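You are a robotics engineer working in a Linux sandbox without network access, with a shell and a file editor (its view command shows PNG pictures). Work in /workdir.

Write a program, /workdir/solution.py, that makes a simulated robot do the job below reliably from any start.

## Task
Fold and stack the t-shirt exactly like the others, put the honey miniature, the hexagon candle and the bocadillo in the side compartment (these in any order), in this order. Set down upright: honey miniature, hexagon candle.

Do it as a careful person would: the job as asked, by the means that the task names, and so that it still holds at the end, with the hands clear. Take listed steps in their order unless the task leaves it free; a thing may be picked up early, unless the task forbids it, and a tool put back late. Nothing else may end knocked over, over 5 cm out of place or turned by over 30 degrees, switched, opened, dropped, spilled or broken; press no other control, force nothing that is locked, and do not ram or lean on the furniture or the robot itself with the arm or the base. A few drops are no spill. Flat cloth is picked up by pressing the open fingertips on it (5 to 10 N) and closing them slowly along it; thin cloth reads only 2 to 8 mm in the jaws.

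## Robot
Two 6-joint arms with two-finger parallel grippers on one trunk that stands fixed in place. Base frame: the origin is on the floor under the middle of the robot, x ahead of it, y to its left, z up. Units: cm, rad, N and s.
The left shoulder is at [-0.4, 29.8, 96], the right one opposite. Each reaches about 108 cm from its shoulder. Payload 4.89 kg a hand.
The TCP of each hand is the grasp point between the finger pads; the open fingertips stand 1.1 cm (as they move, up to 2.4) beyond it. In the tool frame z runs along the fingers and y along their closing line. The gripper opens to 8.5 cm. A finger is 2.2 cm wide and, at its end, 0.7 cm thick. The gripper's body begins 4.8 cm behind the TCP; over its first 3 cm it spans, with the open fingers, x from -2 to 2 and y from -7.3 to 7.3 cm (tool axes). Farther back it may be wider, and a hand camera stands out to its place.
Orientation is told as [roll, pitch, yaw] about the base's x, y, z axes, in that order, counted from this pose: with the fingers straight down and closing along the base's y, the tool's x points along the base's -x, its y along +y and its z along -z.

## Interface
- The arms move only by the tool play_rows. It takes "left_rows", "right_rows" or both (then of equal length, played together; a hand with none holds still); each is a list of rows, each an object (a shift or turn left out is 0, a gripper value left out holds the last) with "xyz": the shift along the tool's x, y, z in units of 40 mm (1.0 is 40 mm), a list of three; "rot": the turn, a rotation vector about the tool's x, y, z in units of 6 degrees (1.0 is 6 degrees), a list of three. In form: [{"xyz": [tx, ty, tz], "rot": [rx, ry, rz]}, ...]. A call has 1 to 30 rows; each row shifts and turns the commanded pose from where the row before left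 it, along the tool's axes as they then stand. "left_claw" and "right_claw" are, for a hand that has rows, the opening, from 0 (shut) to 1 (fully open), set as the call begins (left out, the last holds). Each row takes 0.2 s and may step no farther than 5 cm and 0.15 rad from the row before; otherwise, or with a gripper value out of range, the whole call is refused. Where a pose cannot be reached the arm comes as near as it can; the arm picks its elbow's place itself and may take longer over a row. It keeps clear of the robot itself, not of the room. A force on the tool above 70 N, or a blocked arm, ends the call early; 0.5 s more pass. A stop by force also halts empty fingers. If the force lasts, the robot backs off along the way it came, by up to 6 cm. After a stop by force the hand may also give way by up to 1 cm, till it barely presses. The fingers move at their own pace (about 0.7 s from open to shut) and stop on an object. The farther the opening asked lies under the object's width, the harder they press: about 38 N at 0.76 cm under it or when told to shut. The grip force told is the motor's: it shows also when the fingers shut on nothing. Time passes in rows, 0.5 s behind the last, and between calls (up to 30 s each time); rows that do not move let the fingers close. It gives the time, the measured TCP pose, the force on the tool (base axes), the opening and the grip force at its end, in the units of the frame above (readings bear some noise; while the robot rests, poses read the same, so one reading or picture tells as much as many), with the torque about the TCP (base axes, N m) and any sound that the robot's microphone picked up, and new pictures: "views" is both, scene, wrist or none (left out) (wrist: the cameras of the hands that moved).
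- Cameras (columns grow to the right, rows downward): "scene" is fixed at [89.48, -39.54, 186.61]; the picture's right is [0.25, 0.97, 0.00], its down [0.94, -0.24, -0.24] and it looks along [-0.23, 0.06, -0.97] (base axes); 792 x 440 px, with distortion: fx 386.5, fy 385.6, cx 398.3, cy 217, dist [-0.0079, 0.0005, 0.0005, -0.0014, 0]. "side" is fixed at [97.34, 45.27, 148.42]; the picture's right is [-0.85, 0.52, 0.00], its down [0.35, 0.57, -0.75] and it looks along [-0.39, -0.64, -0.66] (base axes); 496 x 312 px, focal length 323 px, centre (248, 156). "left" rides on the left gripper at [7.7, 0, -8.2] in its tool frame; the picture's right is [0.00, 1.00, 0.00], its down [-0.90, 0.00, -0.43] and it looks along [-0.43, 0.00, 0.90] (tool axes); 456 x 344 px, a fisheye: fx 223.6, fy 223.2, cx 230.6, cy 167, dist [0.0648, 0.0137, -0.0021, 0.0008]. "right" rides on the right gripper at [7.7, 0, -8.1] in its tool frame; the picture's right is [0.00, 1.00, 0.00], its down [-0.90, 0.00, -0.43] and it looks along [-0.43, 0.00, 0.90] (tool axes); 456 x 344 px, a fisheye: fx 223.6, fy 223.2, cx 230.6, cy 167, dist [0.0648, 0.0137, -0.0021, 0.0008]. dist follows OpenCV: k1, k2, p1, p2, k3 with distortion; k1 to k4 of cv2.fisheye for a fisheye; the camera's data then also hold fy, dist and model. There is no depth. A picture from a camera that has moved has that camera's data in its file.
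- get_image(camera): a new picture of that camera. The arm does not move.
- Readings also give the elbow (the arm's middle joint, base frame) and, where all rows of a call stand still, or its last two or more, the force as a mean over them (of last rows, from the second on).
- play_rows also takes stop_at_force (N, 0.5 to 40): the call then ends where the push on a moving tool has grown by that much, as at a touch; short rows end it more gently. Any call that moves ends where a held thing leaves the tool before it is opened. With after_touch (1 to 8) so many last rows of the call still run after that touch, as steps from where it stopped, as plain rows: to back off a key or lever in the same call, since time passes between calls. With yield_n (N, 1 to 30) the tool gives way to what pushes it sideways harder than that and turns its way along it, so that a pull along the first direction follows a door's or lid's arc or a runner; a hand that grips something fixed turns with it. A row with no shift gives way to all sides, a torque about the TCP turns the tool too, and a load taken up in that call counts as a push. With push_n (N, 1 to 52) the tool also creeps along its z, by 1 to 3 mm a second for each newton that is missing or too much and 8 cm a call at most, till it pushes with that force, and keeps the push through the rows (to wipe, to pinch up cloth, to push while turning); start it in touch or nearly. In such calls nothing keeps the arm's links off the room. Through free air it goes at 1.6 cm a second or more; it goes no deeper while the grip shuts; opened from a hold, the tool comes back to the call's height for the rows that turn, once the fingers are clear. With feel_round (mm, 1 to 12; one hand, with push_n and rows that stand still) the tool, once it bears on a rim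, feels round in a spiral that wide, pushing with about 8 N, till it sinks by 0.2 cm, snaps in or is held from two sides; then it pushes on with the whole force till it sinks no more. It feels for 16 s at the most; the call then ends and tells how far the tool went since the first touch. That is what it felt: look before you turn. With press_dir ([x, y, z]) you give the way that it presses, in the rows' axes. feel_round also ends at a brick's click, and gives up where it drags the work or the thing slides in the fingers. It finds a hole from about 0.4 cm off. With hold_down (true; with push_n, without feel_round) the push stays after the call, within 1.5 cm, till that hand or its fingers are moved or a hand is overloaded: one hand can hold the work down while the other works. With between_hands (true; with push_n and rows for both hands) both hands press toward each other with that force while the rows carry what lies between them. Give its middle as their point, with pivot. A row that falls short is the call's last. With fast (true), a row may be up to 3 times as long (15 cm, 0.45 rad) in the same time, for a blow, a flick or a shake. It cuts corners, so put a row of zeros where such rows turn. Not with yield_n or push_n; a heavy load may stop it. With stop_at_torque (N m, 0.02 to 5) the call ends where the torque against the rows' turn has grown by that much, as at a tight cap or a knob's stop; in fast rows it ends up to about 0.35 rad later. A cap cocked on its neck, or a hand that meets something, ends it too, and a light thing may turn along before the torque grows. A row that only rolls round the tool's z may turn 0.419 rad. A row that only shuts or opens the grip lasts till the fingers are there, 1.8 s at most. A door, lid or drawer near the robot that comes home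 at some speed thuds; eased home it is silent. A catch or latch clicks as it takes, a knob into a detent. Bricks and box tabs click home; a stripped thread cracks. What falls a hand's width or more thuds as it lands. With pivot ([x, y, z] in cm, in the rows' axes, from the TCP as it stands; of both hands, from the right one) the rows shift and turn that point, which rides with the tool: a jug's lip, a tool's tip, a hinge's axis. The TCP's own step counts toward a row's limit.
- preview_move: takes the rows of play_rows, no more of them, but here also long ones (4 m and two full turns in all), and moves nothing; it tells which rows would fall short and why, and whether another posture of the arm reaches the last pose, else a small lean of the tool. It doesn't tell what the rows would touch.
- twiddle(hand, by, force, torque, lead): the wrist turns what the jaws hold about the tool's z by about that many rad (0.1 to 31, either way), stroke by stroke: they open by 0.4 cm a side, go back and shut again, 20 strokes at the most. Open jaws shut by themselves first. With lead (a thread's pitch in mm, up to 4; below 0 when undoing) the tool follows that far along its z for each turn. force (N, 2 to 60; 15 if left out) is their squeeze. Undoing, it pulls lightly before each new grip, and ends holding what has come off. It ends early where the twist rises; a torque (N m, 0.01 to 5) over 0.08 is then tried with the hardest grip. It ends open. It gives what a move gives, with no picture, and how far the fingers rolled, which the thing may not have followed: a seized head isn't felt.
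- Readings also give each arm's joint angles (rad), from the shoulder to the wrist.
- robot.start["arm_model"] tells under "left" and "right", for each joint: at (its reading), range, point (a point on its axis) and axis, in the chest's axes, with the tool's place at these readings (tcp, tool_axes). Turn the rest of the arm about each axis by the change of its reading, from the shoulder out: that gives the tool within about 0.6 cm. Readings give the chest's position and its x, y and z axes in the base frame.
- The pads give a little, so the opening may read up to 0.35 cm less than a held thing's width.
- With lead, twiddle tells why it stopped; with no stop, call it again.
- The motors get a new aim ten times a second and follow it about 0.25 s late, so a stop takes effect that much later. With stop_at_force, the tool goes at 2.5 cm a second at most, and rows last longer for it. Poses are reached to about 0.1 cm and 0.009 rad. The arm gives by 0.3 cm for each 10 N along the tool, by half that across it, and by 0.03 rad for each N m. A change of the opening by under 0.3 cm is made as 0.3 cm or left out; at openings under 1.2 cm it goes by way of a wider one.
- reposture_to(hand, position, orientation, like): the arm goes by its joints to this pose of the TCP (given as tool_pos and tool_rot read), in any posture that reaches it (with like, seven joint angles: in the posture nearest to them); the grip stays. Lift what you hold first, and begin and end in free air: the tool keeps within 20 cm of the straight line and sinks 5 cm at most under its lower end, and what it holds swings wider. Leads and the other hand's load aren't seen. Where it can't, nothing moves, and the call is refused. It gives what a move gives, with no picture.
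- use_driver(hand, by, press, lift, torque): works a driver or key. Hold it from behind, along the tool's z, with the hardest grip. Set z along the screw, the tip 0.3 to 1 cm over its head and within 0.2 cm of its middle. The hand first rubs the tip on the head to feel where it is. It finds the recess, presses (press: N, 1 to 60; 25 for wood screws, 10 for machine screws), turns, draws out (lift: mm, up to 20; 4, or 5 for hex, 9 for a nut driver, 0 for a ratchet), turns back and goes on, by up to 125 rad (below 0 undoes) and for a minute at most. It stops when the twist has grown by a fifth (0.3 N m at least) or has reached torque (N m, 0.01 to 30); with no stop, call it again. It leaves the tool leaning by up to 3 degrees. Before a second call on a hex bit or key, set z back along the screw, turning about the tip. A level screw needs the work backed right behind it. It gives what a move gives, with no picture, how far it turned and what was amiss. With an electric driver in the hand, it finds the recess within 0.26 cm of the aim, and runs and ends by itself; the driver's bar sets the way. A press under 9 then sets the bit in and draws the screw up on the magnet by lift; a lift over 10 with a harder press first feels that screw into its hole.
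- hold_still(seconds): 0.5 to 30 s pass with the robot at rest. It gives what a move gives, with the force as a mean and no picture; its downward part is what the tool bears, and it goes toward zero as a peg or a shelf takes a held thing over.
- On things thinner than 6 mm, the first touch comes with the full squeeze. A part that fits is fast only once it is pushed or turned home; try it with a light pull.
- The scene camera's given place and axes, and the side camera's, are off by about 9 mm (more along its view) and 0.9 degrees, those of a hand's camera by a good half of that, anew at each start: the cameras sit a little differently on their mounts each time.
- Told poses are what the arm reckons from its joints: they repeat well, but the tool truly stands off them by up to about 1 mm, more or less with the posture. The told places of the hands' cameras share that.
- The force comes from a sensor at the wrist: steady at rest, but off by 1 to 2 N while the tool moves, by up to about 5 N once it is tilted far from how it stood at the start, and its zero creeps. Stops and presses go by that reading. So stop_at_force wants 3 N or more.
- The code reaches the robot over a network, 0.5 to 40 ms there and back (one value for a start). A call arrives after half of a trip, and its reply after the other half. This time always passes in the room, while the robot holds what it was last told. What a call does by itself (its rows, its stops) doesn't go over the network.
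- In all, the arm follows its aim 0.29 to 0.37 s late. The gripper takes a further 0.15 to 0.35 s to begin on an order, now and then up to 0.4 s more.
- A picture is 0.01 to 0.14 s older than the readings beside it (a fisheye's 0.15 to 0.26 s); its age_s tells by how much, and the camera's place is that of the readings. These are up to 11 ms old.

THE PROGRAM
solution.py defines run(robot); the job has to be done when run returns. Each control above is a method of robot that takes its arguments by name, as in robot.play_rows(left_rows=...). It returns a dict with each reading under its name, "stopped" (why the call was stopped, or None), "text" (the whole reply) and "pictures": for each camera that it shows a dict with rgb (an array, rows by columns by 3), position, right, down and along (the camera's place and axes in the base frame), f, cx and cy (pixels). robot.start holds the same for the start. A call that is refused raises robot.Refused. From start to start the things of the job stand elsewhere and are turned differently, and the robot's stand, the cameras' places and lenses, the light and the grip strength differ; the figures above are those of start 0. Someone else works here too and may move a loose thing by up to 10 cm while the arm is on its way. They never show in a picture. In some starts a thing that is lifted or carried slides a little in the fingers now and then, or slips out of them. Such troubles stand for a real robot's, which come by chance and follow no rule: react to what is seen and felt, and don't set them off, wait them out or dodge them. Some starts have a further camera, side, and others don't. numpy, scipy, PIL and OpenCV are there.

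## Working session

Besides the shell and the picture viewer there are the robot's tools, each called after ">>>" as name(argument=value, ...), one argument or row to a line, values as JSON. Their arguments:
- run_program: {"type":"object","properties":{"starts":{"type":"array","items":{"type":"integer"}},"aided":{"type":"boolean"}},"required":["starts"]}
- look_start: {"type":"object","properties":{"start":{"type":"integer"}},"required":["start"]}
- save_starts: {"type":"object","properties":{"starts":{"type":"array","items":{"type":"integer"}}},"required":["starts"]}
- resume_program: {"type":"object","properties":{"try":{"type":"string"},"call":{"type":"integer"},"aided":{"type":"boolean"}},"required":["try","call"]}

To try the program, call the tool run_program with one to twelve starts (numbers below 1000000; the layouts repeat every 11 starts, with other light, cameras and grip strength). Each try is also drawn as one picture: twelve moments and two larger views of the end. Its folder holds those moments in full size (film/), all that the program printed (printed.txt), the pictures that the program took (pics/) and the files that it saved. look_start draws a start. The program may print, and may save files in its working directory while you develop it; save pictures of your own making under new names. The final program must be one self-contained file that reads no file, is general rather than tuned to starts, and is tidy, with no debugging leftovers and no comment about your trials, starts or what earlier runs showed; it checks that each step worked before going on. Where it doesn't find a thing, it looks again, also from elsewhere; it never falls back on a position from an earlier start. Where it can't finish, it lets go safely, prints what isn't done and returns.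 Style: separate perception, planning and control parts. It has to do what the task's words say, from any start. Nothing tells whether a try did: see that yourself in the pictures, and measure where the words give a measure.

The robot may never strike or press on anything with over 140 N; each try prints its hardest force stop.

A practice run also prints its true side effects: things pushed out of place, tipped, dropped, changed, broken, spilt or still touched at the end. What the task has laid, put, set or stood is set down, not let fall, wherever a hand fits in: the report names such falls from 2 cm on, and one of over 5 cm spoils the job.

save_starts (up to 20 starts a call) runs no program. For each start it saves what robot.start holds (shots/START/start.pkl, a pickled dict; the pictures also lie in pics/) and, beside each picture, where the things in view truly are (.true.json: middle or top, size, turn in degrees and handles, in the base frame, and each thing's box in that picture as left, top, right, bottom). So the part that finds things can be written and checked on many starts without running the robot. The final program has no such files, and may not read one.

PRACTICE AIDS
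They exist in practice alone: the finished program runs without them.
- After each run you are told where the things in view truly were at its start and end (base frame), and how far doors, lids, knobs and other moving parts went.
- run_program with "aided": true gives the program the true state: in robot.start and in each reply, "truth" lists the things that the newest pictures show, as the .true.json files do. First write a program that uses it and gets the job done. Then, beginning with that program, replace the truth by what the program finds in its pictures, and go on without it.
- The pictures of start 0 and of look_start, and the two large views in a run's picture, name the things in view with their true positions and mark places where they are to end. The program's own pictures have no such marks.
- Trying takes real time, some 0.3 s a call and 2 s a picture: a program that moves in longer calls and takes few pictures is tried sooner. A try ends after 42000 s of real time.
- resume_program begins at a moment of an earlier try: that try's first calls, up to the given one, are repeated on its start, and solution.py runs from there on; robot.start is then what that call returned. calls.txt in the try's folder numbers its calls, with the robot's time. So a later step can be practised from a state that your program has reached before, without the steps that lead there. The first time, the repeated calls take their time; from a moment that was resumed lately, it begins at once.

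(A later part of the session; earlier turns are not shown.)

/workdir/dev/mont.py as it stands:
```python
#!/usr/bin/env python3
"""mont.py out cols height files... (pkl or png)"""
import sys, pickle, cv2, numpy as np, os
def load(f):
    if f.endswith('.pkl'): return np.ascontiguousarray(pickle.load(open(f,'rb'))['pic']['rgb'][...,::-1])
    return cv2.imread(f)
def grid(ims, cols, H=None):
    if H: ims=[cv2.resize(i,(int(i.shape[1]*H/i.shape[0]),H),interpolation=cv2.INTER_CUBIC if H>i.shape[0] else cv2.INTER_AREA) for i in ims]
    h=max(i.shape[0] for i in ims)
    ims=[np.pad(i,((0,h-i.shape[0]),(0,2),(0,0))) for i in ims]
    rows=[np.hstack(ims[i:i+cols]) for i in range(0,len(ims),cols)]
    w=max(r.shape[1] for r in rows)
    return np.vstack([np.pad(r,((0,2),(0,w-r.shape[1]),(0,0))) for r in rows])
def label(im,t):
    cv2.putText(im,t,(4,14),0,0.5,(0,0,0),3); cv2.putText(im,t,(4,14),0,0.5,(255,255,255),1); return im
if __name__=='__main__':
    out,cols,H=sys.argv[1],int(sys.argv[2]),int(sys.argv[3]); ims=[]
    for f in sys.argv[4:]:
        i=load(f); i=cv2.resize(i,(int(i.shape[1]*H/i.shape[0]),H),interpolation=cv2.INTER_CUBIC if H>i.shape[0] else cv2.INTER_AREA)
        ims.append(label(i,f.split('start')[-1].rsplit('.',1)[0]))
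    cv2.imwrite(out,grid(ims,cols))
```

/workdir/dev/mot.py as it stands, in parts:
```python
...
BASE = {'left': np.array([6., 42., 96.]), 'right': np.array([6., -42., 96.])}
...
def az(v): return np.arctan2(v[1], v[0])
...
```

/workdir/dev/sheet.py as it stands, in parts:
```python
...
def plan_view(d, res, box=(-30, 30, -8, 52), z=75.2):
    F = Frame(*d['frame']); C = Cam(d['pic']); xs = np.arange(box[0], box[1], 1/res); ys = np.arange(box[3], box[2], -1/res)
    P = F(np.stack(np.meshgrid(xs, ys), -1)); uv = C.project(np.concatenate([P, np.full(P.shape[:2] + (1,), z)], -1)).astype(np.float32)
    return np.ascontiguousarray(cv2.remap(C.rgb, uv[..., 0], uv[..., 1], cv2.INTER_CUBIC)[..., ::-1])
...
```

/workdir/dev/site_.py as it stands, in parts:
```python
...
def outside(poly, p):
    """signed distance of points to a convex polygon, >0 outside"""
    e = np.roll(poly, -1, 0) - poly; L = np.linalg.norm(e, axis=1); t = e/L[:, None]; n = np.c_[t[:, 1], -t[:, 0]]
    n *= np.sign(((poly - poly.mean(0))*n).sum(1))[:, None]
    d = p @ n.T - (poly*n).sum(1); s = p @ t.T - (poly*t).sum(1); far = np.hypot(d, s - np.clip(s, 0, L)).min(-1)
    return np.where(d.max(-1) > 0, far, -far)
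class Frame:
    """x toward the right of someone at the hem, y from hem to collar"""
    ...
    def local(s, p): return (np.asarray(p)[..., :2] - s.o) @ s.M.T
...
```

```bash
cd /workdir/runs; for d in 005_start101 005_start112 005_start123 005_start13 005_start2 005_start24 005_start35 005_start46 005_start57 005_start68 005_start79 005_start90 004_start0 004_start2; do echo $d: $(ls $d | grep pkl | tr '\n' ' '); done; grep -n "diag\|variant\|V = \|V=" ../dev/exp5.py | head; ls /workdir/v | head -50
```

```text
005_start101: g1_left.pkl h1_left.pkl h2_right.pkl h2_side.pkl w_right.pkl w_scene.pkl
005_start112: h1_left.pkl w_right.pkl w_scene.pkl
005_start123: f_right.pkl f_scene.pkl g1_left.pkl g2_right.pkl h1_left.pkl h2_right.pkl h2_side.pkl h3_right.pkl s_right.pkl s_scene.pkl s_side.pkl
005_start13: f_right.pkl f_scene.pkl g1_left.pkl g2_right.pkl h1_left.pkl h2_right.pkl h2_side.pkl h3_right.pkl s_right.pkl s_scene.pkl s_side.pkl
005_start2: f_right.pkl f_scene.pkl g1_left.pkl g2_right.pkl h1_left.pkl h2_right.pkl h2_side.pkl s_right.pkl s_scene.pkl s_side.pkl
005_start24: f_right.pkl f_scene.pkl g1_left.pkl g2_right.pkl h1_left.pkl h2_right.pkl h2_side.pkl s_right.pkl s_scene.pkl s_side.pkl
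005_start35: f_right.pkl f_scene.pkl g1_left.pkl h1_left.pkl s_right.pkl s_scene.pkl s_side.pkl
005_start46: f_right.pkl f_scene.pkl g1_left.pkl h1_left.pkl s_right.pkl s_scene.pkl s_side.pkl
005_start57: f_right.pkl f_scene.pkl g1_left.pkl h1_left.pkl s_right.pkl s_scene.pkl s_side.pkl
005_start68: f_right.pkl f_scene.pkl g1_left.pkl h1_left.pkl s_right.pkl s_scene.pkl s_side.pkl
005_start79: f_right.pkl f_scene.pkl g1_left.pkl g2_right.pkl h1_left.pkl h2_right.pkl h2_side.pkl s_right.pkl s_scene.pkl s_side.pkl
005_start90: g1_left.pkl h1_left.pkl h2_right.pkl h2_side.pkl w_right.pkl w_scene.pkl
004_start0: a2_right.pkl a_right.pkl b_left.pkl b_scene.pkl b_side.pkl c_left.pkl c_right.pkl c_scene.pkl c_side.pkl
004_start2: a2_right.pkl a_right.pkl b_left.pkl b_scene.pkl b_side.pkl c_left.pkl c_right.pkl c_scene.pkl c_side.pkl
26:    mode = ['hem', 'hem', 'hem', 'diag', 'diag', 'sleeves', 'sleeves', 'side', 'wedge', 'wedge', 'wedge1', 'hem'][k]; b.say(mode)
40:    dist = {'hem': 27, 'diag': 46, 'sleeves': 42, 'side': 31}.get(mode)
41:    if mode in ('diag', 'sleeves'):
64:    L = {'hem': 46, 'diag': 32, 'sleeves': 40, 'side': 42}[mode]
a.png
b.png
m0.png
m1.png
```

```bash
cd /workdir/runs; python ../dev/mont.py ../v/a.png 3 344 005_start35/f_right.pkl 005_start46/f_right.pkl 005_start35/s_side.pkl 005_start46/s_side.pkl 004_start2/a_right.pkl 004_start0/a_right.pkl; sed -n 20,80p ../dev/exp5.py
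```

```text
    return d
def top_views(b, tag):
    b.go({'left': ([50, 45, 120], down(-0.3)), 'right': ([78, 2, 118], down(0.3, -0.44))}, step=12, turn=0.35, smooth=2)
    b.pic('right', tag); b.go({'right': ([50, -40, 118], down(0))}, step=12, turn=0.35, smooth=2); b.pic('scene', tag); b.shirt(tag); b.log(tag)
def run(robot, s):
    b = Bot(robot); k = s//11; oc = b.shirt()
    mode = ['hem', 'hem', 'hem', 'diag', 'diag', 'sleeves', 'sleeves', 'side', 'wedge', 'wedge', 'wedge1', 'hem'][k]; b.say(mode)
    rng = np.random.default_rng(s)
    S = np.array([72, 0, 148.]); aR, aL = 0.75, -0.75
    b.go({'left': ([45, 28, 112], down(aL, 1.05)), 'right': ([70, -18, 95], down(0.4))}, step=12, turn=0.35, smooth=2)
    pinch(b, 'right', oc[3] + np.r_[rng.normal(0, 0.4, 2), 0], down(0.4 + rng.normal(0, 0.2)))
    b.go({'right': (b.cmd['right'][0] + Z*20, None)}, {'right': (S, down(aR, 1.05))}, step=8, turn=0.25, smooth=5.5); b.log('hung')
    b.pic('left', 'h1'); oc = b.shirt('h1')
    def lay_wedge(h):
        a = {'left': aL, 'right': aR}[h]; sg = 1 if h == 'right' else -1
        b.go({h: ([85, 25*sg, 128], down(a*0.6, 0.9))}, {h: ([85, 15*sg, 108], down(a*0.6, 0.7))}, {h: ([82, -25*sg, 80], down(0, 0.3))}, step=6, turn=0.2, smooth=3)
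        b.claw(h, 0.5); b.go({h: (b.cmd[h][0] + Z*15, None)}, step=8); top_views(b, 'w')
    if mode == 'wedge1': return lay_wedge('right')
    i1 = 2 if mode == 'sleeves' else int(np.argmin(oc[:2, 2]))
    air_grasp(b, 'left', oc[i1] + Z*1.5, down(aL, 1.05)); b.pic('left', 'g1'); b.shirt('g1')
    dist = {'hem': 27, 'diag': 46, 'sleeves': 42, 'side': 31}.get(mode)
    if mode in ('diag', 'sleeves'):
        pass
    else:
        b.go({'left': (S + [0, 15, -15], None), 'right': (S + [0, -15, -22], None)}, step=8, smooth=3)
        b.claw('right', 1)
        b.go({'right': ([48, -28, 118], down(aR, 1.1)), 'left': (S, None)}, step=8, smooth=5.5); b.log('hung2')
        b.go({'left': (S, None), 'n': 5})
        b.pic('right', 'h2'); b.pic('side', 'h2') if 'side' in robot.start['pictures'] else 0; oc = b.shirt('h2')
        if mode == 'wedge': return lay_wedge('left')
        i2 = 1 - i1 if mode == 'hem' else (2 if i1 == 1 else 3)
        if mode == 'side': i2 = [2, 3][int(np.argmax(oc[2:, 2]))]
        for rep in range(2):
            out = az(oc[i2] - oc[i1]); want = wrap(out + np.pi); b.say('   approach wanted', round(want, 2))
            a = aR + np.clip(wrap(want - aR), -1.2, 1.0); turn = np.clip(wrap(a - want), -0.9, 0.9)
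            if rep or abs(turn) < 0.3: break
            b.go({'left': (S, down(aL + turn, 1.05))}, smooth=5.5); b.go({'left': (S, None), 'n': 3}); b.pic('right', 'h3'); oc = b.shirt('h3')
        R = down(a, 1.2); g = oc[i2] + hd(a)*0.8 + Z*0.5
        air_grasp(b, 'right', g, R, via=[{'right': (g - R[:, 2]*18, R)}]); b.pic('right', 'g2'); b.shirt('g2')
        b.go({'right': (g - hd(a)*12 + Z*3, None)}, step=8)
    b.go({'left': ([80, dist/2, 130], down(-1.0, 0.9)), 'right': ([80, -dist/2, 130], down(1.0, 0.9))}, step=6, turn=0.2, smooth=5.5); b.log('level')
    d = stretch(b); b.pic('scene', 's'); b.pic('side', 's') if 'side' in robot.start['pictures'] else 0; b.pic('right', 's'); b.shirt('s')
    d -= 1.0
    two = lambda x, z, t: {'left': ([x, d/2, z], down(-0.7, t)), 'right': ([x, -d/2, z], down(0.7, t))}
    L = {'hem': 46, 'diag': 32, 'sleeves': 40, 'side': 42}[mode]
    b.go(two(102, TZ + L + 5, 0.9), step=6, smooth=5.5)
    b.go(two(96, TZ + L - 6, 0.9), two(78, TZ + L*0.4, 0.7), two(66, 79.5, 0.6), two(62, 78.5, 0.6), smooth=2); b.log('laid')
    b.play(left_rows=[{}], right_rows=[{}], left_claw=0.5, right_claw=0.5)
    b.go({h: (b.cmd[h][0] - b.cmd[h][1][:, 2]*8 + Z*8, None) for h in HANDS}, step=8)
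    top_views(b, 'f')
```

View /workdir/v/a.png

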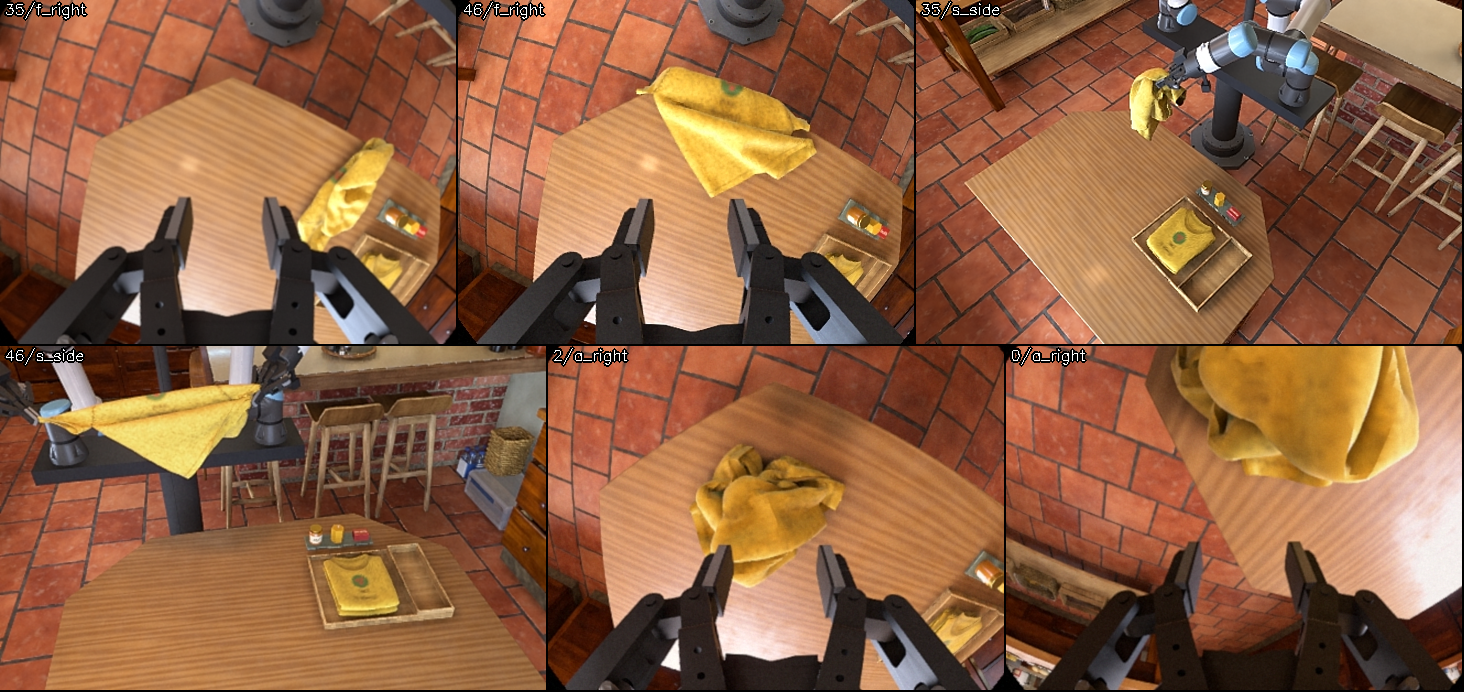

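```bash
cd /workdir/dev; time python site_.py; python - <<'E'
import pickle,numpy as np
np.set_printoptions(precision=1,suppress=True)
for L,d in pickle.load(open('layouts.pkl','rb')).items(): print(L,{k:(np.array(v).mean(0) if k in('hamper','board') else v) for k,v in d.items() if k not in('table','A')})
E
```

```text
0 {'hamper': array([68.3,  0.4]), 'board': array([ 56.7, -28.1]), 'o': array([ 17., -10.])}
1 {'hamper': array([61.1, -9.7]), 'board': array([ 51.8, -34.9]), 'o': array([ 8., -8.])}
2 {'hamper': array([96.7, 57.3]), 'board': array([74.2, 52.9]), 'o': array([59., 87.])}
3 {'hamper': array([57. , -4.4]), 'board': array([ 49. , -35.2]), 'o': array([ 12., -15.])}
4 {'hamper': array([ 54.5, -12.8]), 'board': array([ 44.1, -37.5]), 'o': array([  8., -23.])}
5 {'hamper': array([ 58.3, -10. ]), 'board': array([ 43.8, -31.2]), 'o': array([  8., -15.])}
6 {'hamper': array([62. , -1.6]), 'board': array([ 48.3, -21.2]), 'o': array([16., -9.])}
7 {'hamper': array([ 65.2, -14.4]), 'board': array([ 48.6, -36.2]), 'o': array([  8., -15.])}
8 {'hamper': array([ 64. , -17.7]), 'board': array([ 35.1, -28.9]), 'o': array([  8., -24.])}
9 {'hamper': array([62.7, -9.7]), 'board': array([ 54. , -33.4]), 'o': array([ 13., -14.])}
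10 {'hamper': array([74.3, -6.2]), 'board': array([ 52.8, -30.1]), 'o': array([17., -7.])}
real	0m8.132s
user	0m11.916s
sys	0m0.647s
```

View /workdir/v/a.png

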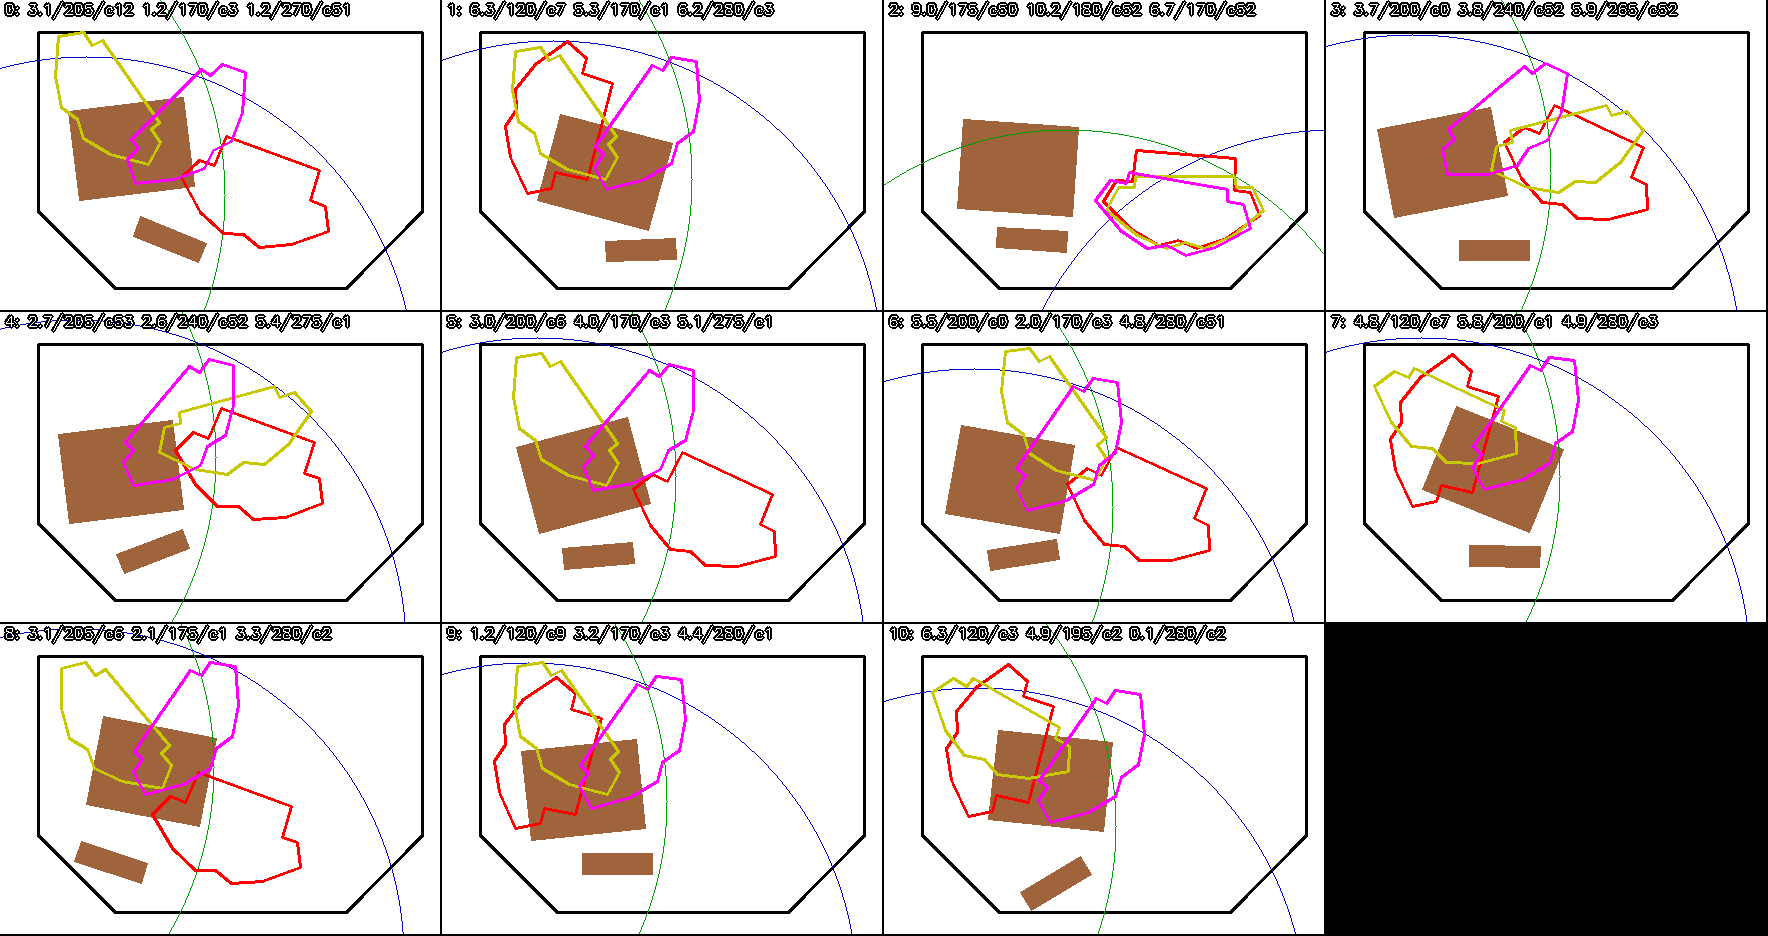

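```bash
cd /workdir/dev; ls ../runs/008_start*/*hemlaid*; cat > t12.py <<'E'
from sheet import *
ims=[]
for f in sorted(glob.glob('/workdir/runs/008_start*/*hemlaid_*.pkl'))[:2]:
    d=pickle.load(open(f,'rb')); t=[t for t in d['truth'] if t['name']=='yellow t-shirt'][0]; k=np.vstack([t['own_corners'],t['neck']])
    o=k[:2,:2].mean(0); a=az(k[4,:2]-o); d['frame']=(o,a); F=Frame(o,a); print(F.local(k))
    im=plan_view(d,11,(-30,30,-5,50),74.8)
    for x in range(-30,31,5):
        for y in range(-5,51,5): cv2.circle(im,(int((x+30)*11),int((50-y)*11)),1,(255,0,0),-1)
    for p in F.local(k): cv2.circle(im,(int((p[0]+30)*11),int((50-p[1])*11)),3,(0,0,255),-1)
    ims.append(im)
for s in (3,4):
    d=pickle.load(open(glob.glob(f'/workdir/runs/008_start{s}/00pile*')[0],'rb')); t=[t for t in d['truth'] if t['name'].startswith('folded')][0]; print(t)
    a=np.radians(t['yaw'])+np.pi/2; a=a if np.cos(a-3.93)>0 else a+np.pi; d['frame']=(t['centre'][:2],a); ims.append(plan_view(d,11,(-30,30,-20,35),79.3))
cv2.imwrite('../v/a.png',grid(ims,2))
E
python t12.py
```

```text
../runs/008_start13/10hemlaid_left.pkl
../runs/008_start2/10hemlaid_left.pkl
../runs/008_start24/10hemlaid_left.pkl
../runs/008_start35/10hemlaid_left.pkl
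../runs/008_start46/11hemlaid_left.pkl
../runs/008_start57/10hemlaid_left.pkl
[[ 10.    2.4]
 [-10.   -2.4]
 [ -3.9  18.7]
 [ 16.8  23.7]
 [  0.   32.3]]
[[ 15.5   0.8]
 [-15.5  -0.8]
 [-18.7  30. ]
 [ 13.4  29.8]
 [  0.   39.9]]
{'name': 'folded yellow t-shirt', 'centre': [61.0, -7.1, 78.2], 'size': [18.9, 22.9, 2.1], 'yaw': 146.0, 'tilt': 0, 'foot_top_z': [77.2, 79.3]}
{'name': 'folded yellow t-shirt', 'centre': [58.4, -15.7, 78.2], 'size': [18.9, 22.9, 2.1], 'yaw': 143.0, 'tilt': 0, 'foot_top_z': [77.2, 79.3]}
```

View /workdir/v/a.png

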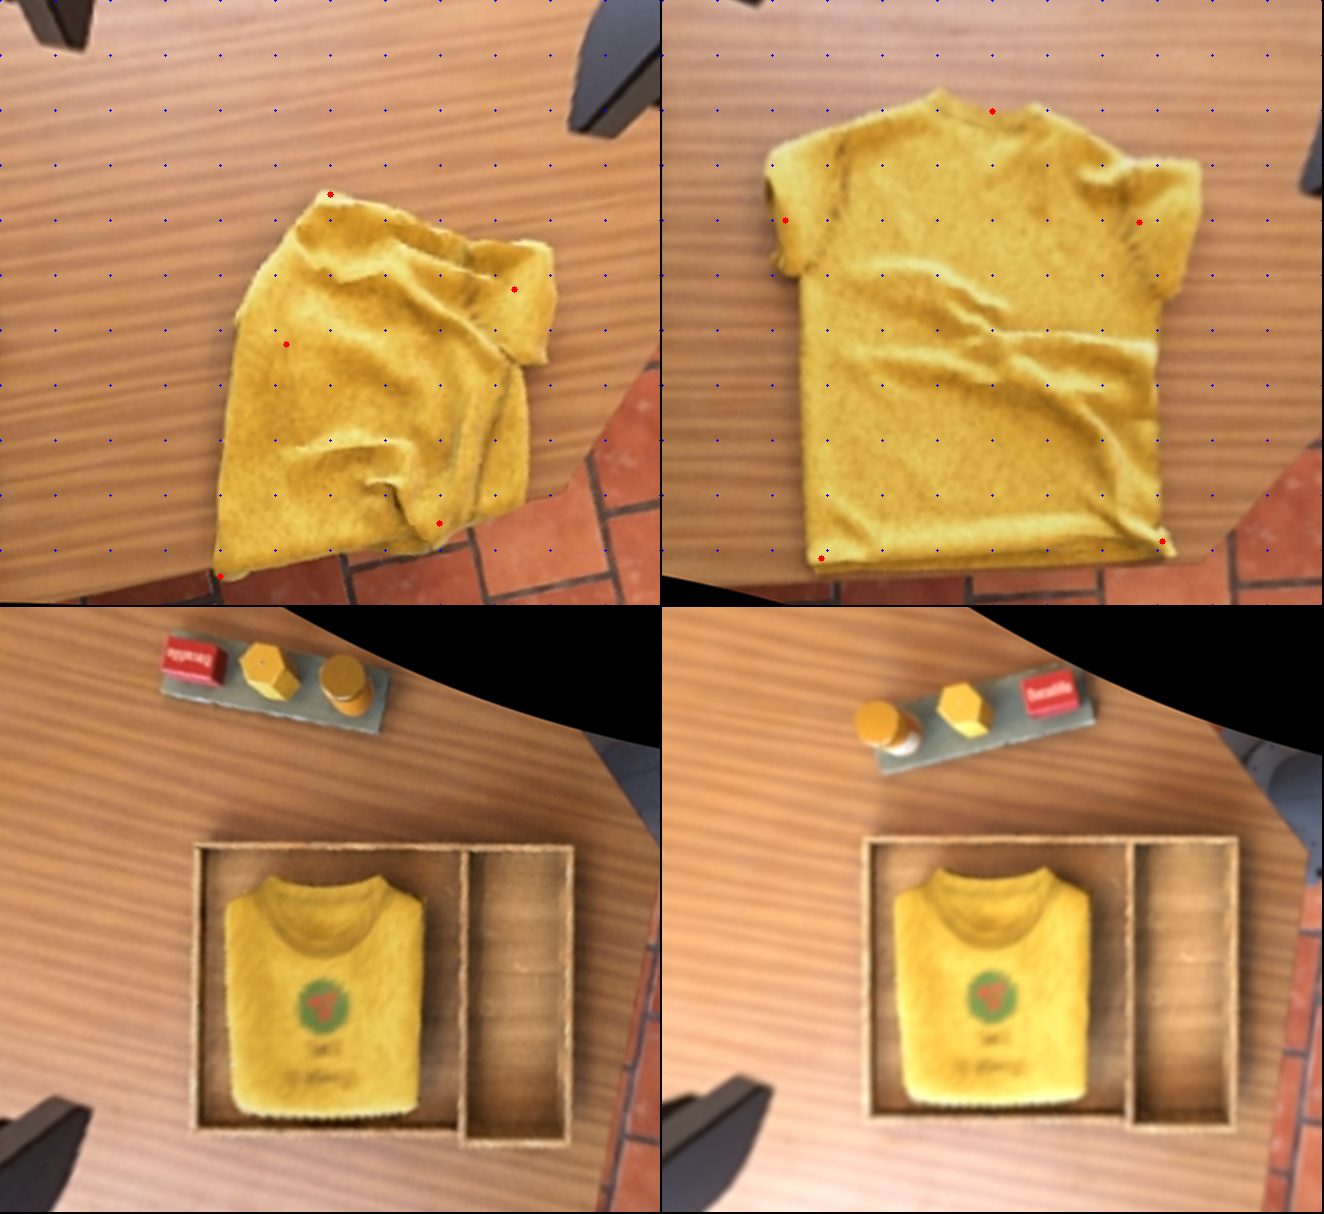

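```bash
cd /workdir/dev; cp exp.py exp8.py
cat > site2.py <<'E'
from site_ import *
from scipy.ndimage import map_coordinates
def turned(p, phi):
    """shirt coordinates -> hanging coordinates (y along gravity)"""
    return np.asarray(p, float) @ np.array([[np.cos(phi), np.sin(phi)], [-np.sin(phi), np.cos(phi)]])
def diag_site(d, tilt=20):
    phi = np.radians(38.7 - tilt); T = lambda *p: [tuple(turned(q, phi)) for q in p]
    (R, L), pin = T((-23.5, 32), (14.5, 1)), T((-11, 41), (11, 41))
    bare = T((-14, 40), (14, 40), (-5, 44), (5, 44), (-11, 44), (11, 44), (-11, 37), (11, 37), (0, 40))
    cloth = T((-24, 32), (24, 33), (20, 38), (-20, 38), (16, 25)) + [(R[0] + 10, R[1]), (L[0], R[1] - 10), (-8, R[1] - 10)]
    G = np.stack(np.meshgrid(np.arange(0, 160, 1.), np.arange(-130, 130, 1.), indexing='ij'), -1)
    field = {k: outside(d[k], G) for k in ('table', 'hamper', 'board')}; best = []
    for face in (1, -1):
        X, Y, A = np.meshgrid(np.arange(25, 105, 1.5), np.arange(-80, 60, 1.5), np.radians(np.arange(-75, 76, 5) + 90 + 90*face), indexing='ij')
        c = np.stack([X, Y], -1).reshape(-1, 2); A = A.ravel(); keep = (outside(d['table'], c) < 0) & (outside(d['hamper'], c) > 0); c, A = c[keep], A[keep]
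        ey = np.c_[np.cos(A), np.sin(A)]; ex = np.c_[ey[:, 1], -ey[:, 0]]*face; pv = T((0, 41))[0]
        W = lambda p: c + (p[0] - pv[0])*ex + (p[1] - pv[1])*ey
        at = lambda k, p: map_coordinates(field[k], (W(p) + [0, 130]).T, order=1, mode='nearest')
        m = [np.minimum(-at('table', p) - 1, at('hamper', p) - 1.5) for p in bare] + [at('board', p) - 3 for p in bare + cloth] + [3 - at('table', p) for p in cloth]
        m += [r - np.linalg.norm(W(p) - BASE[h][:2], axis=1) for h, p, r in [('right', (R[0], R[1] + 1), 103), ('right', (R[0], 44), 106), ('left', (L[0], 44), 106), ('left', (L[0], R[1] + 1), 106), ('left', (L[0] - 4, R[1] - 7), 104), ('right', pin[0], 100), ('left', pin[1], 100)]]
        m += [np.linalg.norm(W(p) - BASE[h][:2], axis=1) - 42 for h, p in [('right', (R[0], R[1])), ('right', (R[0], 44)), ('left', (L[0], 44)), ('left', (L[0], R[1] - 7))]]
        m = np.array(m); cost = np.exp(-np.clip(m, -30, 30)/2.).sum(0); i = cost.argmin()
        F = Frame(W((0, 0))[i], A[i]); F.M[0] *= face; F.face = face; best.append((cost[i], F, m[:, i].min(), int(m[:, i].argmin())))
    return best
if __name__ == '__main__':
    import cv2; from mont import *
    ims = []
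    for L, d in pickle.load(open('layouts.pkl', 'rb')).items():
        f = lambda p: (np.array(p)[..., :2] - d['o']) @ d['A'].T; g = lambda p: np.round(np.stack([(f(p)[..., 0] + 12)*3.2, (90 - f(p)[..., 1])*3.2], -1)).astype(int)
        im = np.full((310, 440, 3), 255, np.uint8); cv2.polylines(im, [g(d['table'])], True, (0, 0, 0), 2)
        for k in ('hamper', 'board'): cv2.fillPoly(im, [g(d[k])], (60, 100, 160))
        for h, c in (('left', (0, 160, 0)), ('right', (200, 0, 0))): cv2.circle(im, tuple(g(BASE[h])), int(103*3.2), c, 1)
        txt = f'{L}:'
        for (c, F, m, i), col in zip(diag_site(d), ((0, 0, 255), (255, 0, 255))):
            P = turned([[16, 12], [16, 25], [21, 25], [24.5, 32], [15, 40], [5, 44], [0, 42.5], [-5, 44], [-15, 40], [-24.5, 32]], np.radians(18.7)); cv2.polylines(im, [g(F(P))], True, col, 2)
            txt += f' {m:.1f}/{np.degrees(F.a):.0f}/c{i}/{c:.2f}'
        ims.append(label(im, txt))
    cv2.imwrite('../v/a.png', grid(ims, 4))
E
time python site2.py
```

```text
real	0m5.298s
user	0m8.031s
sys	0m0.357s
```

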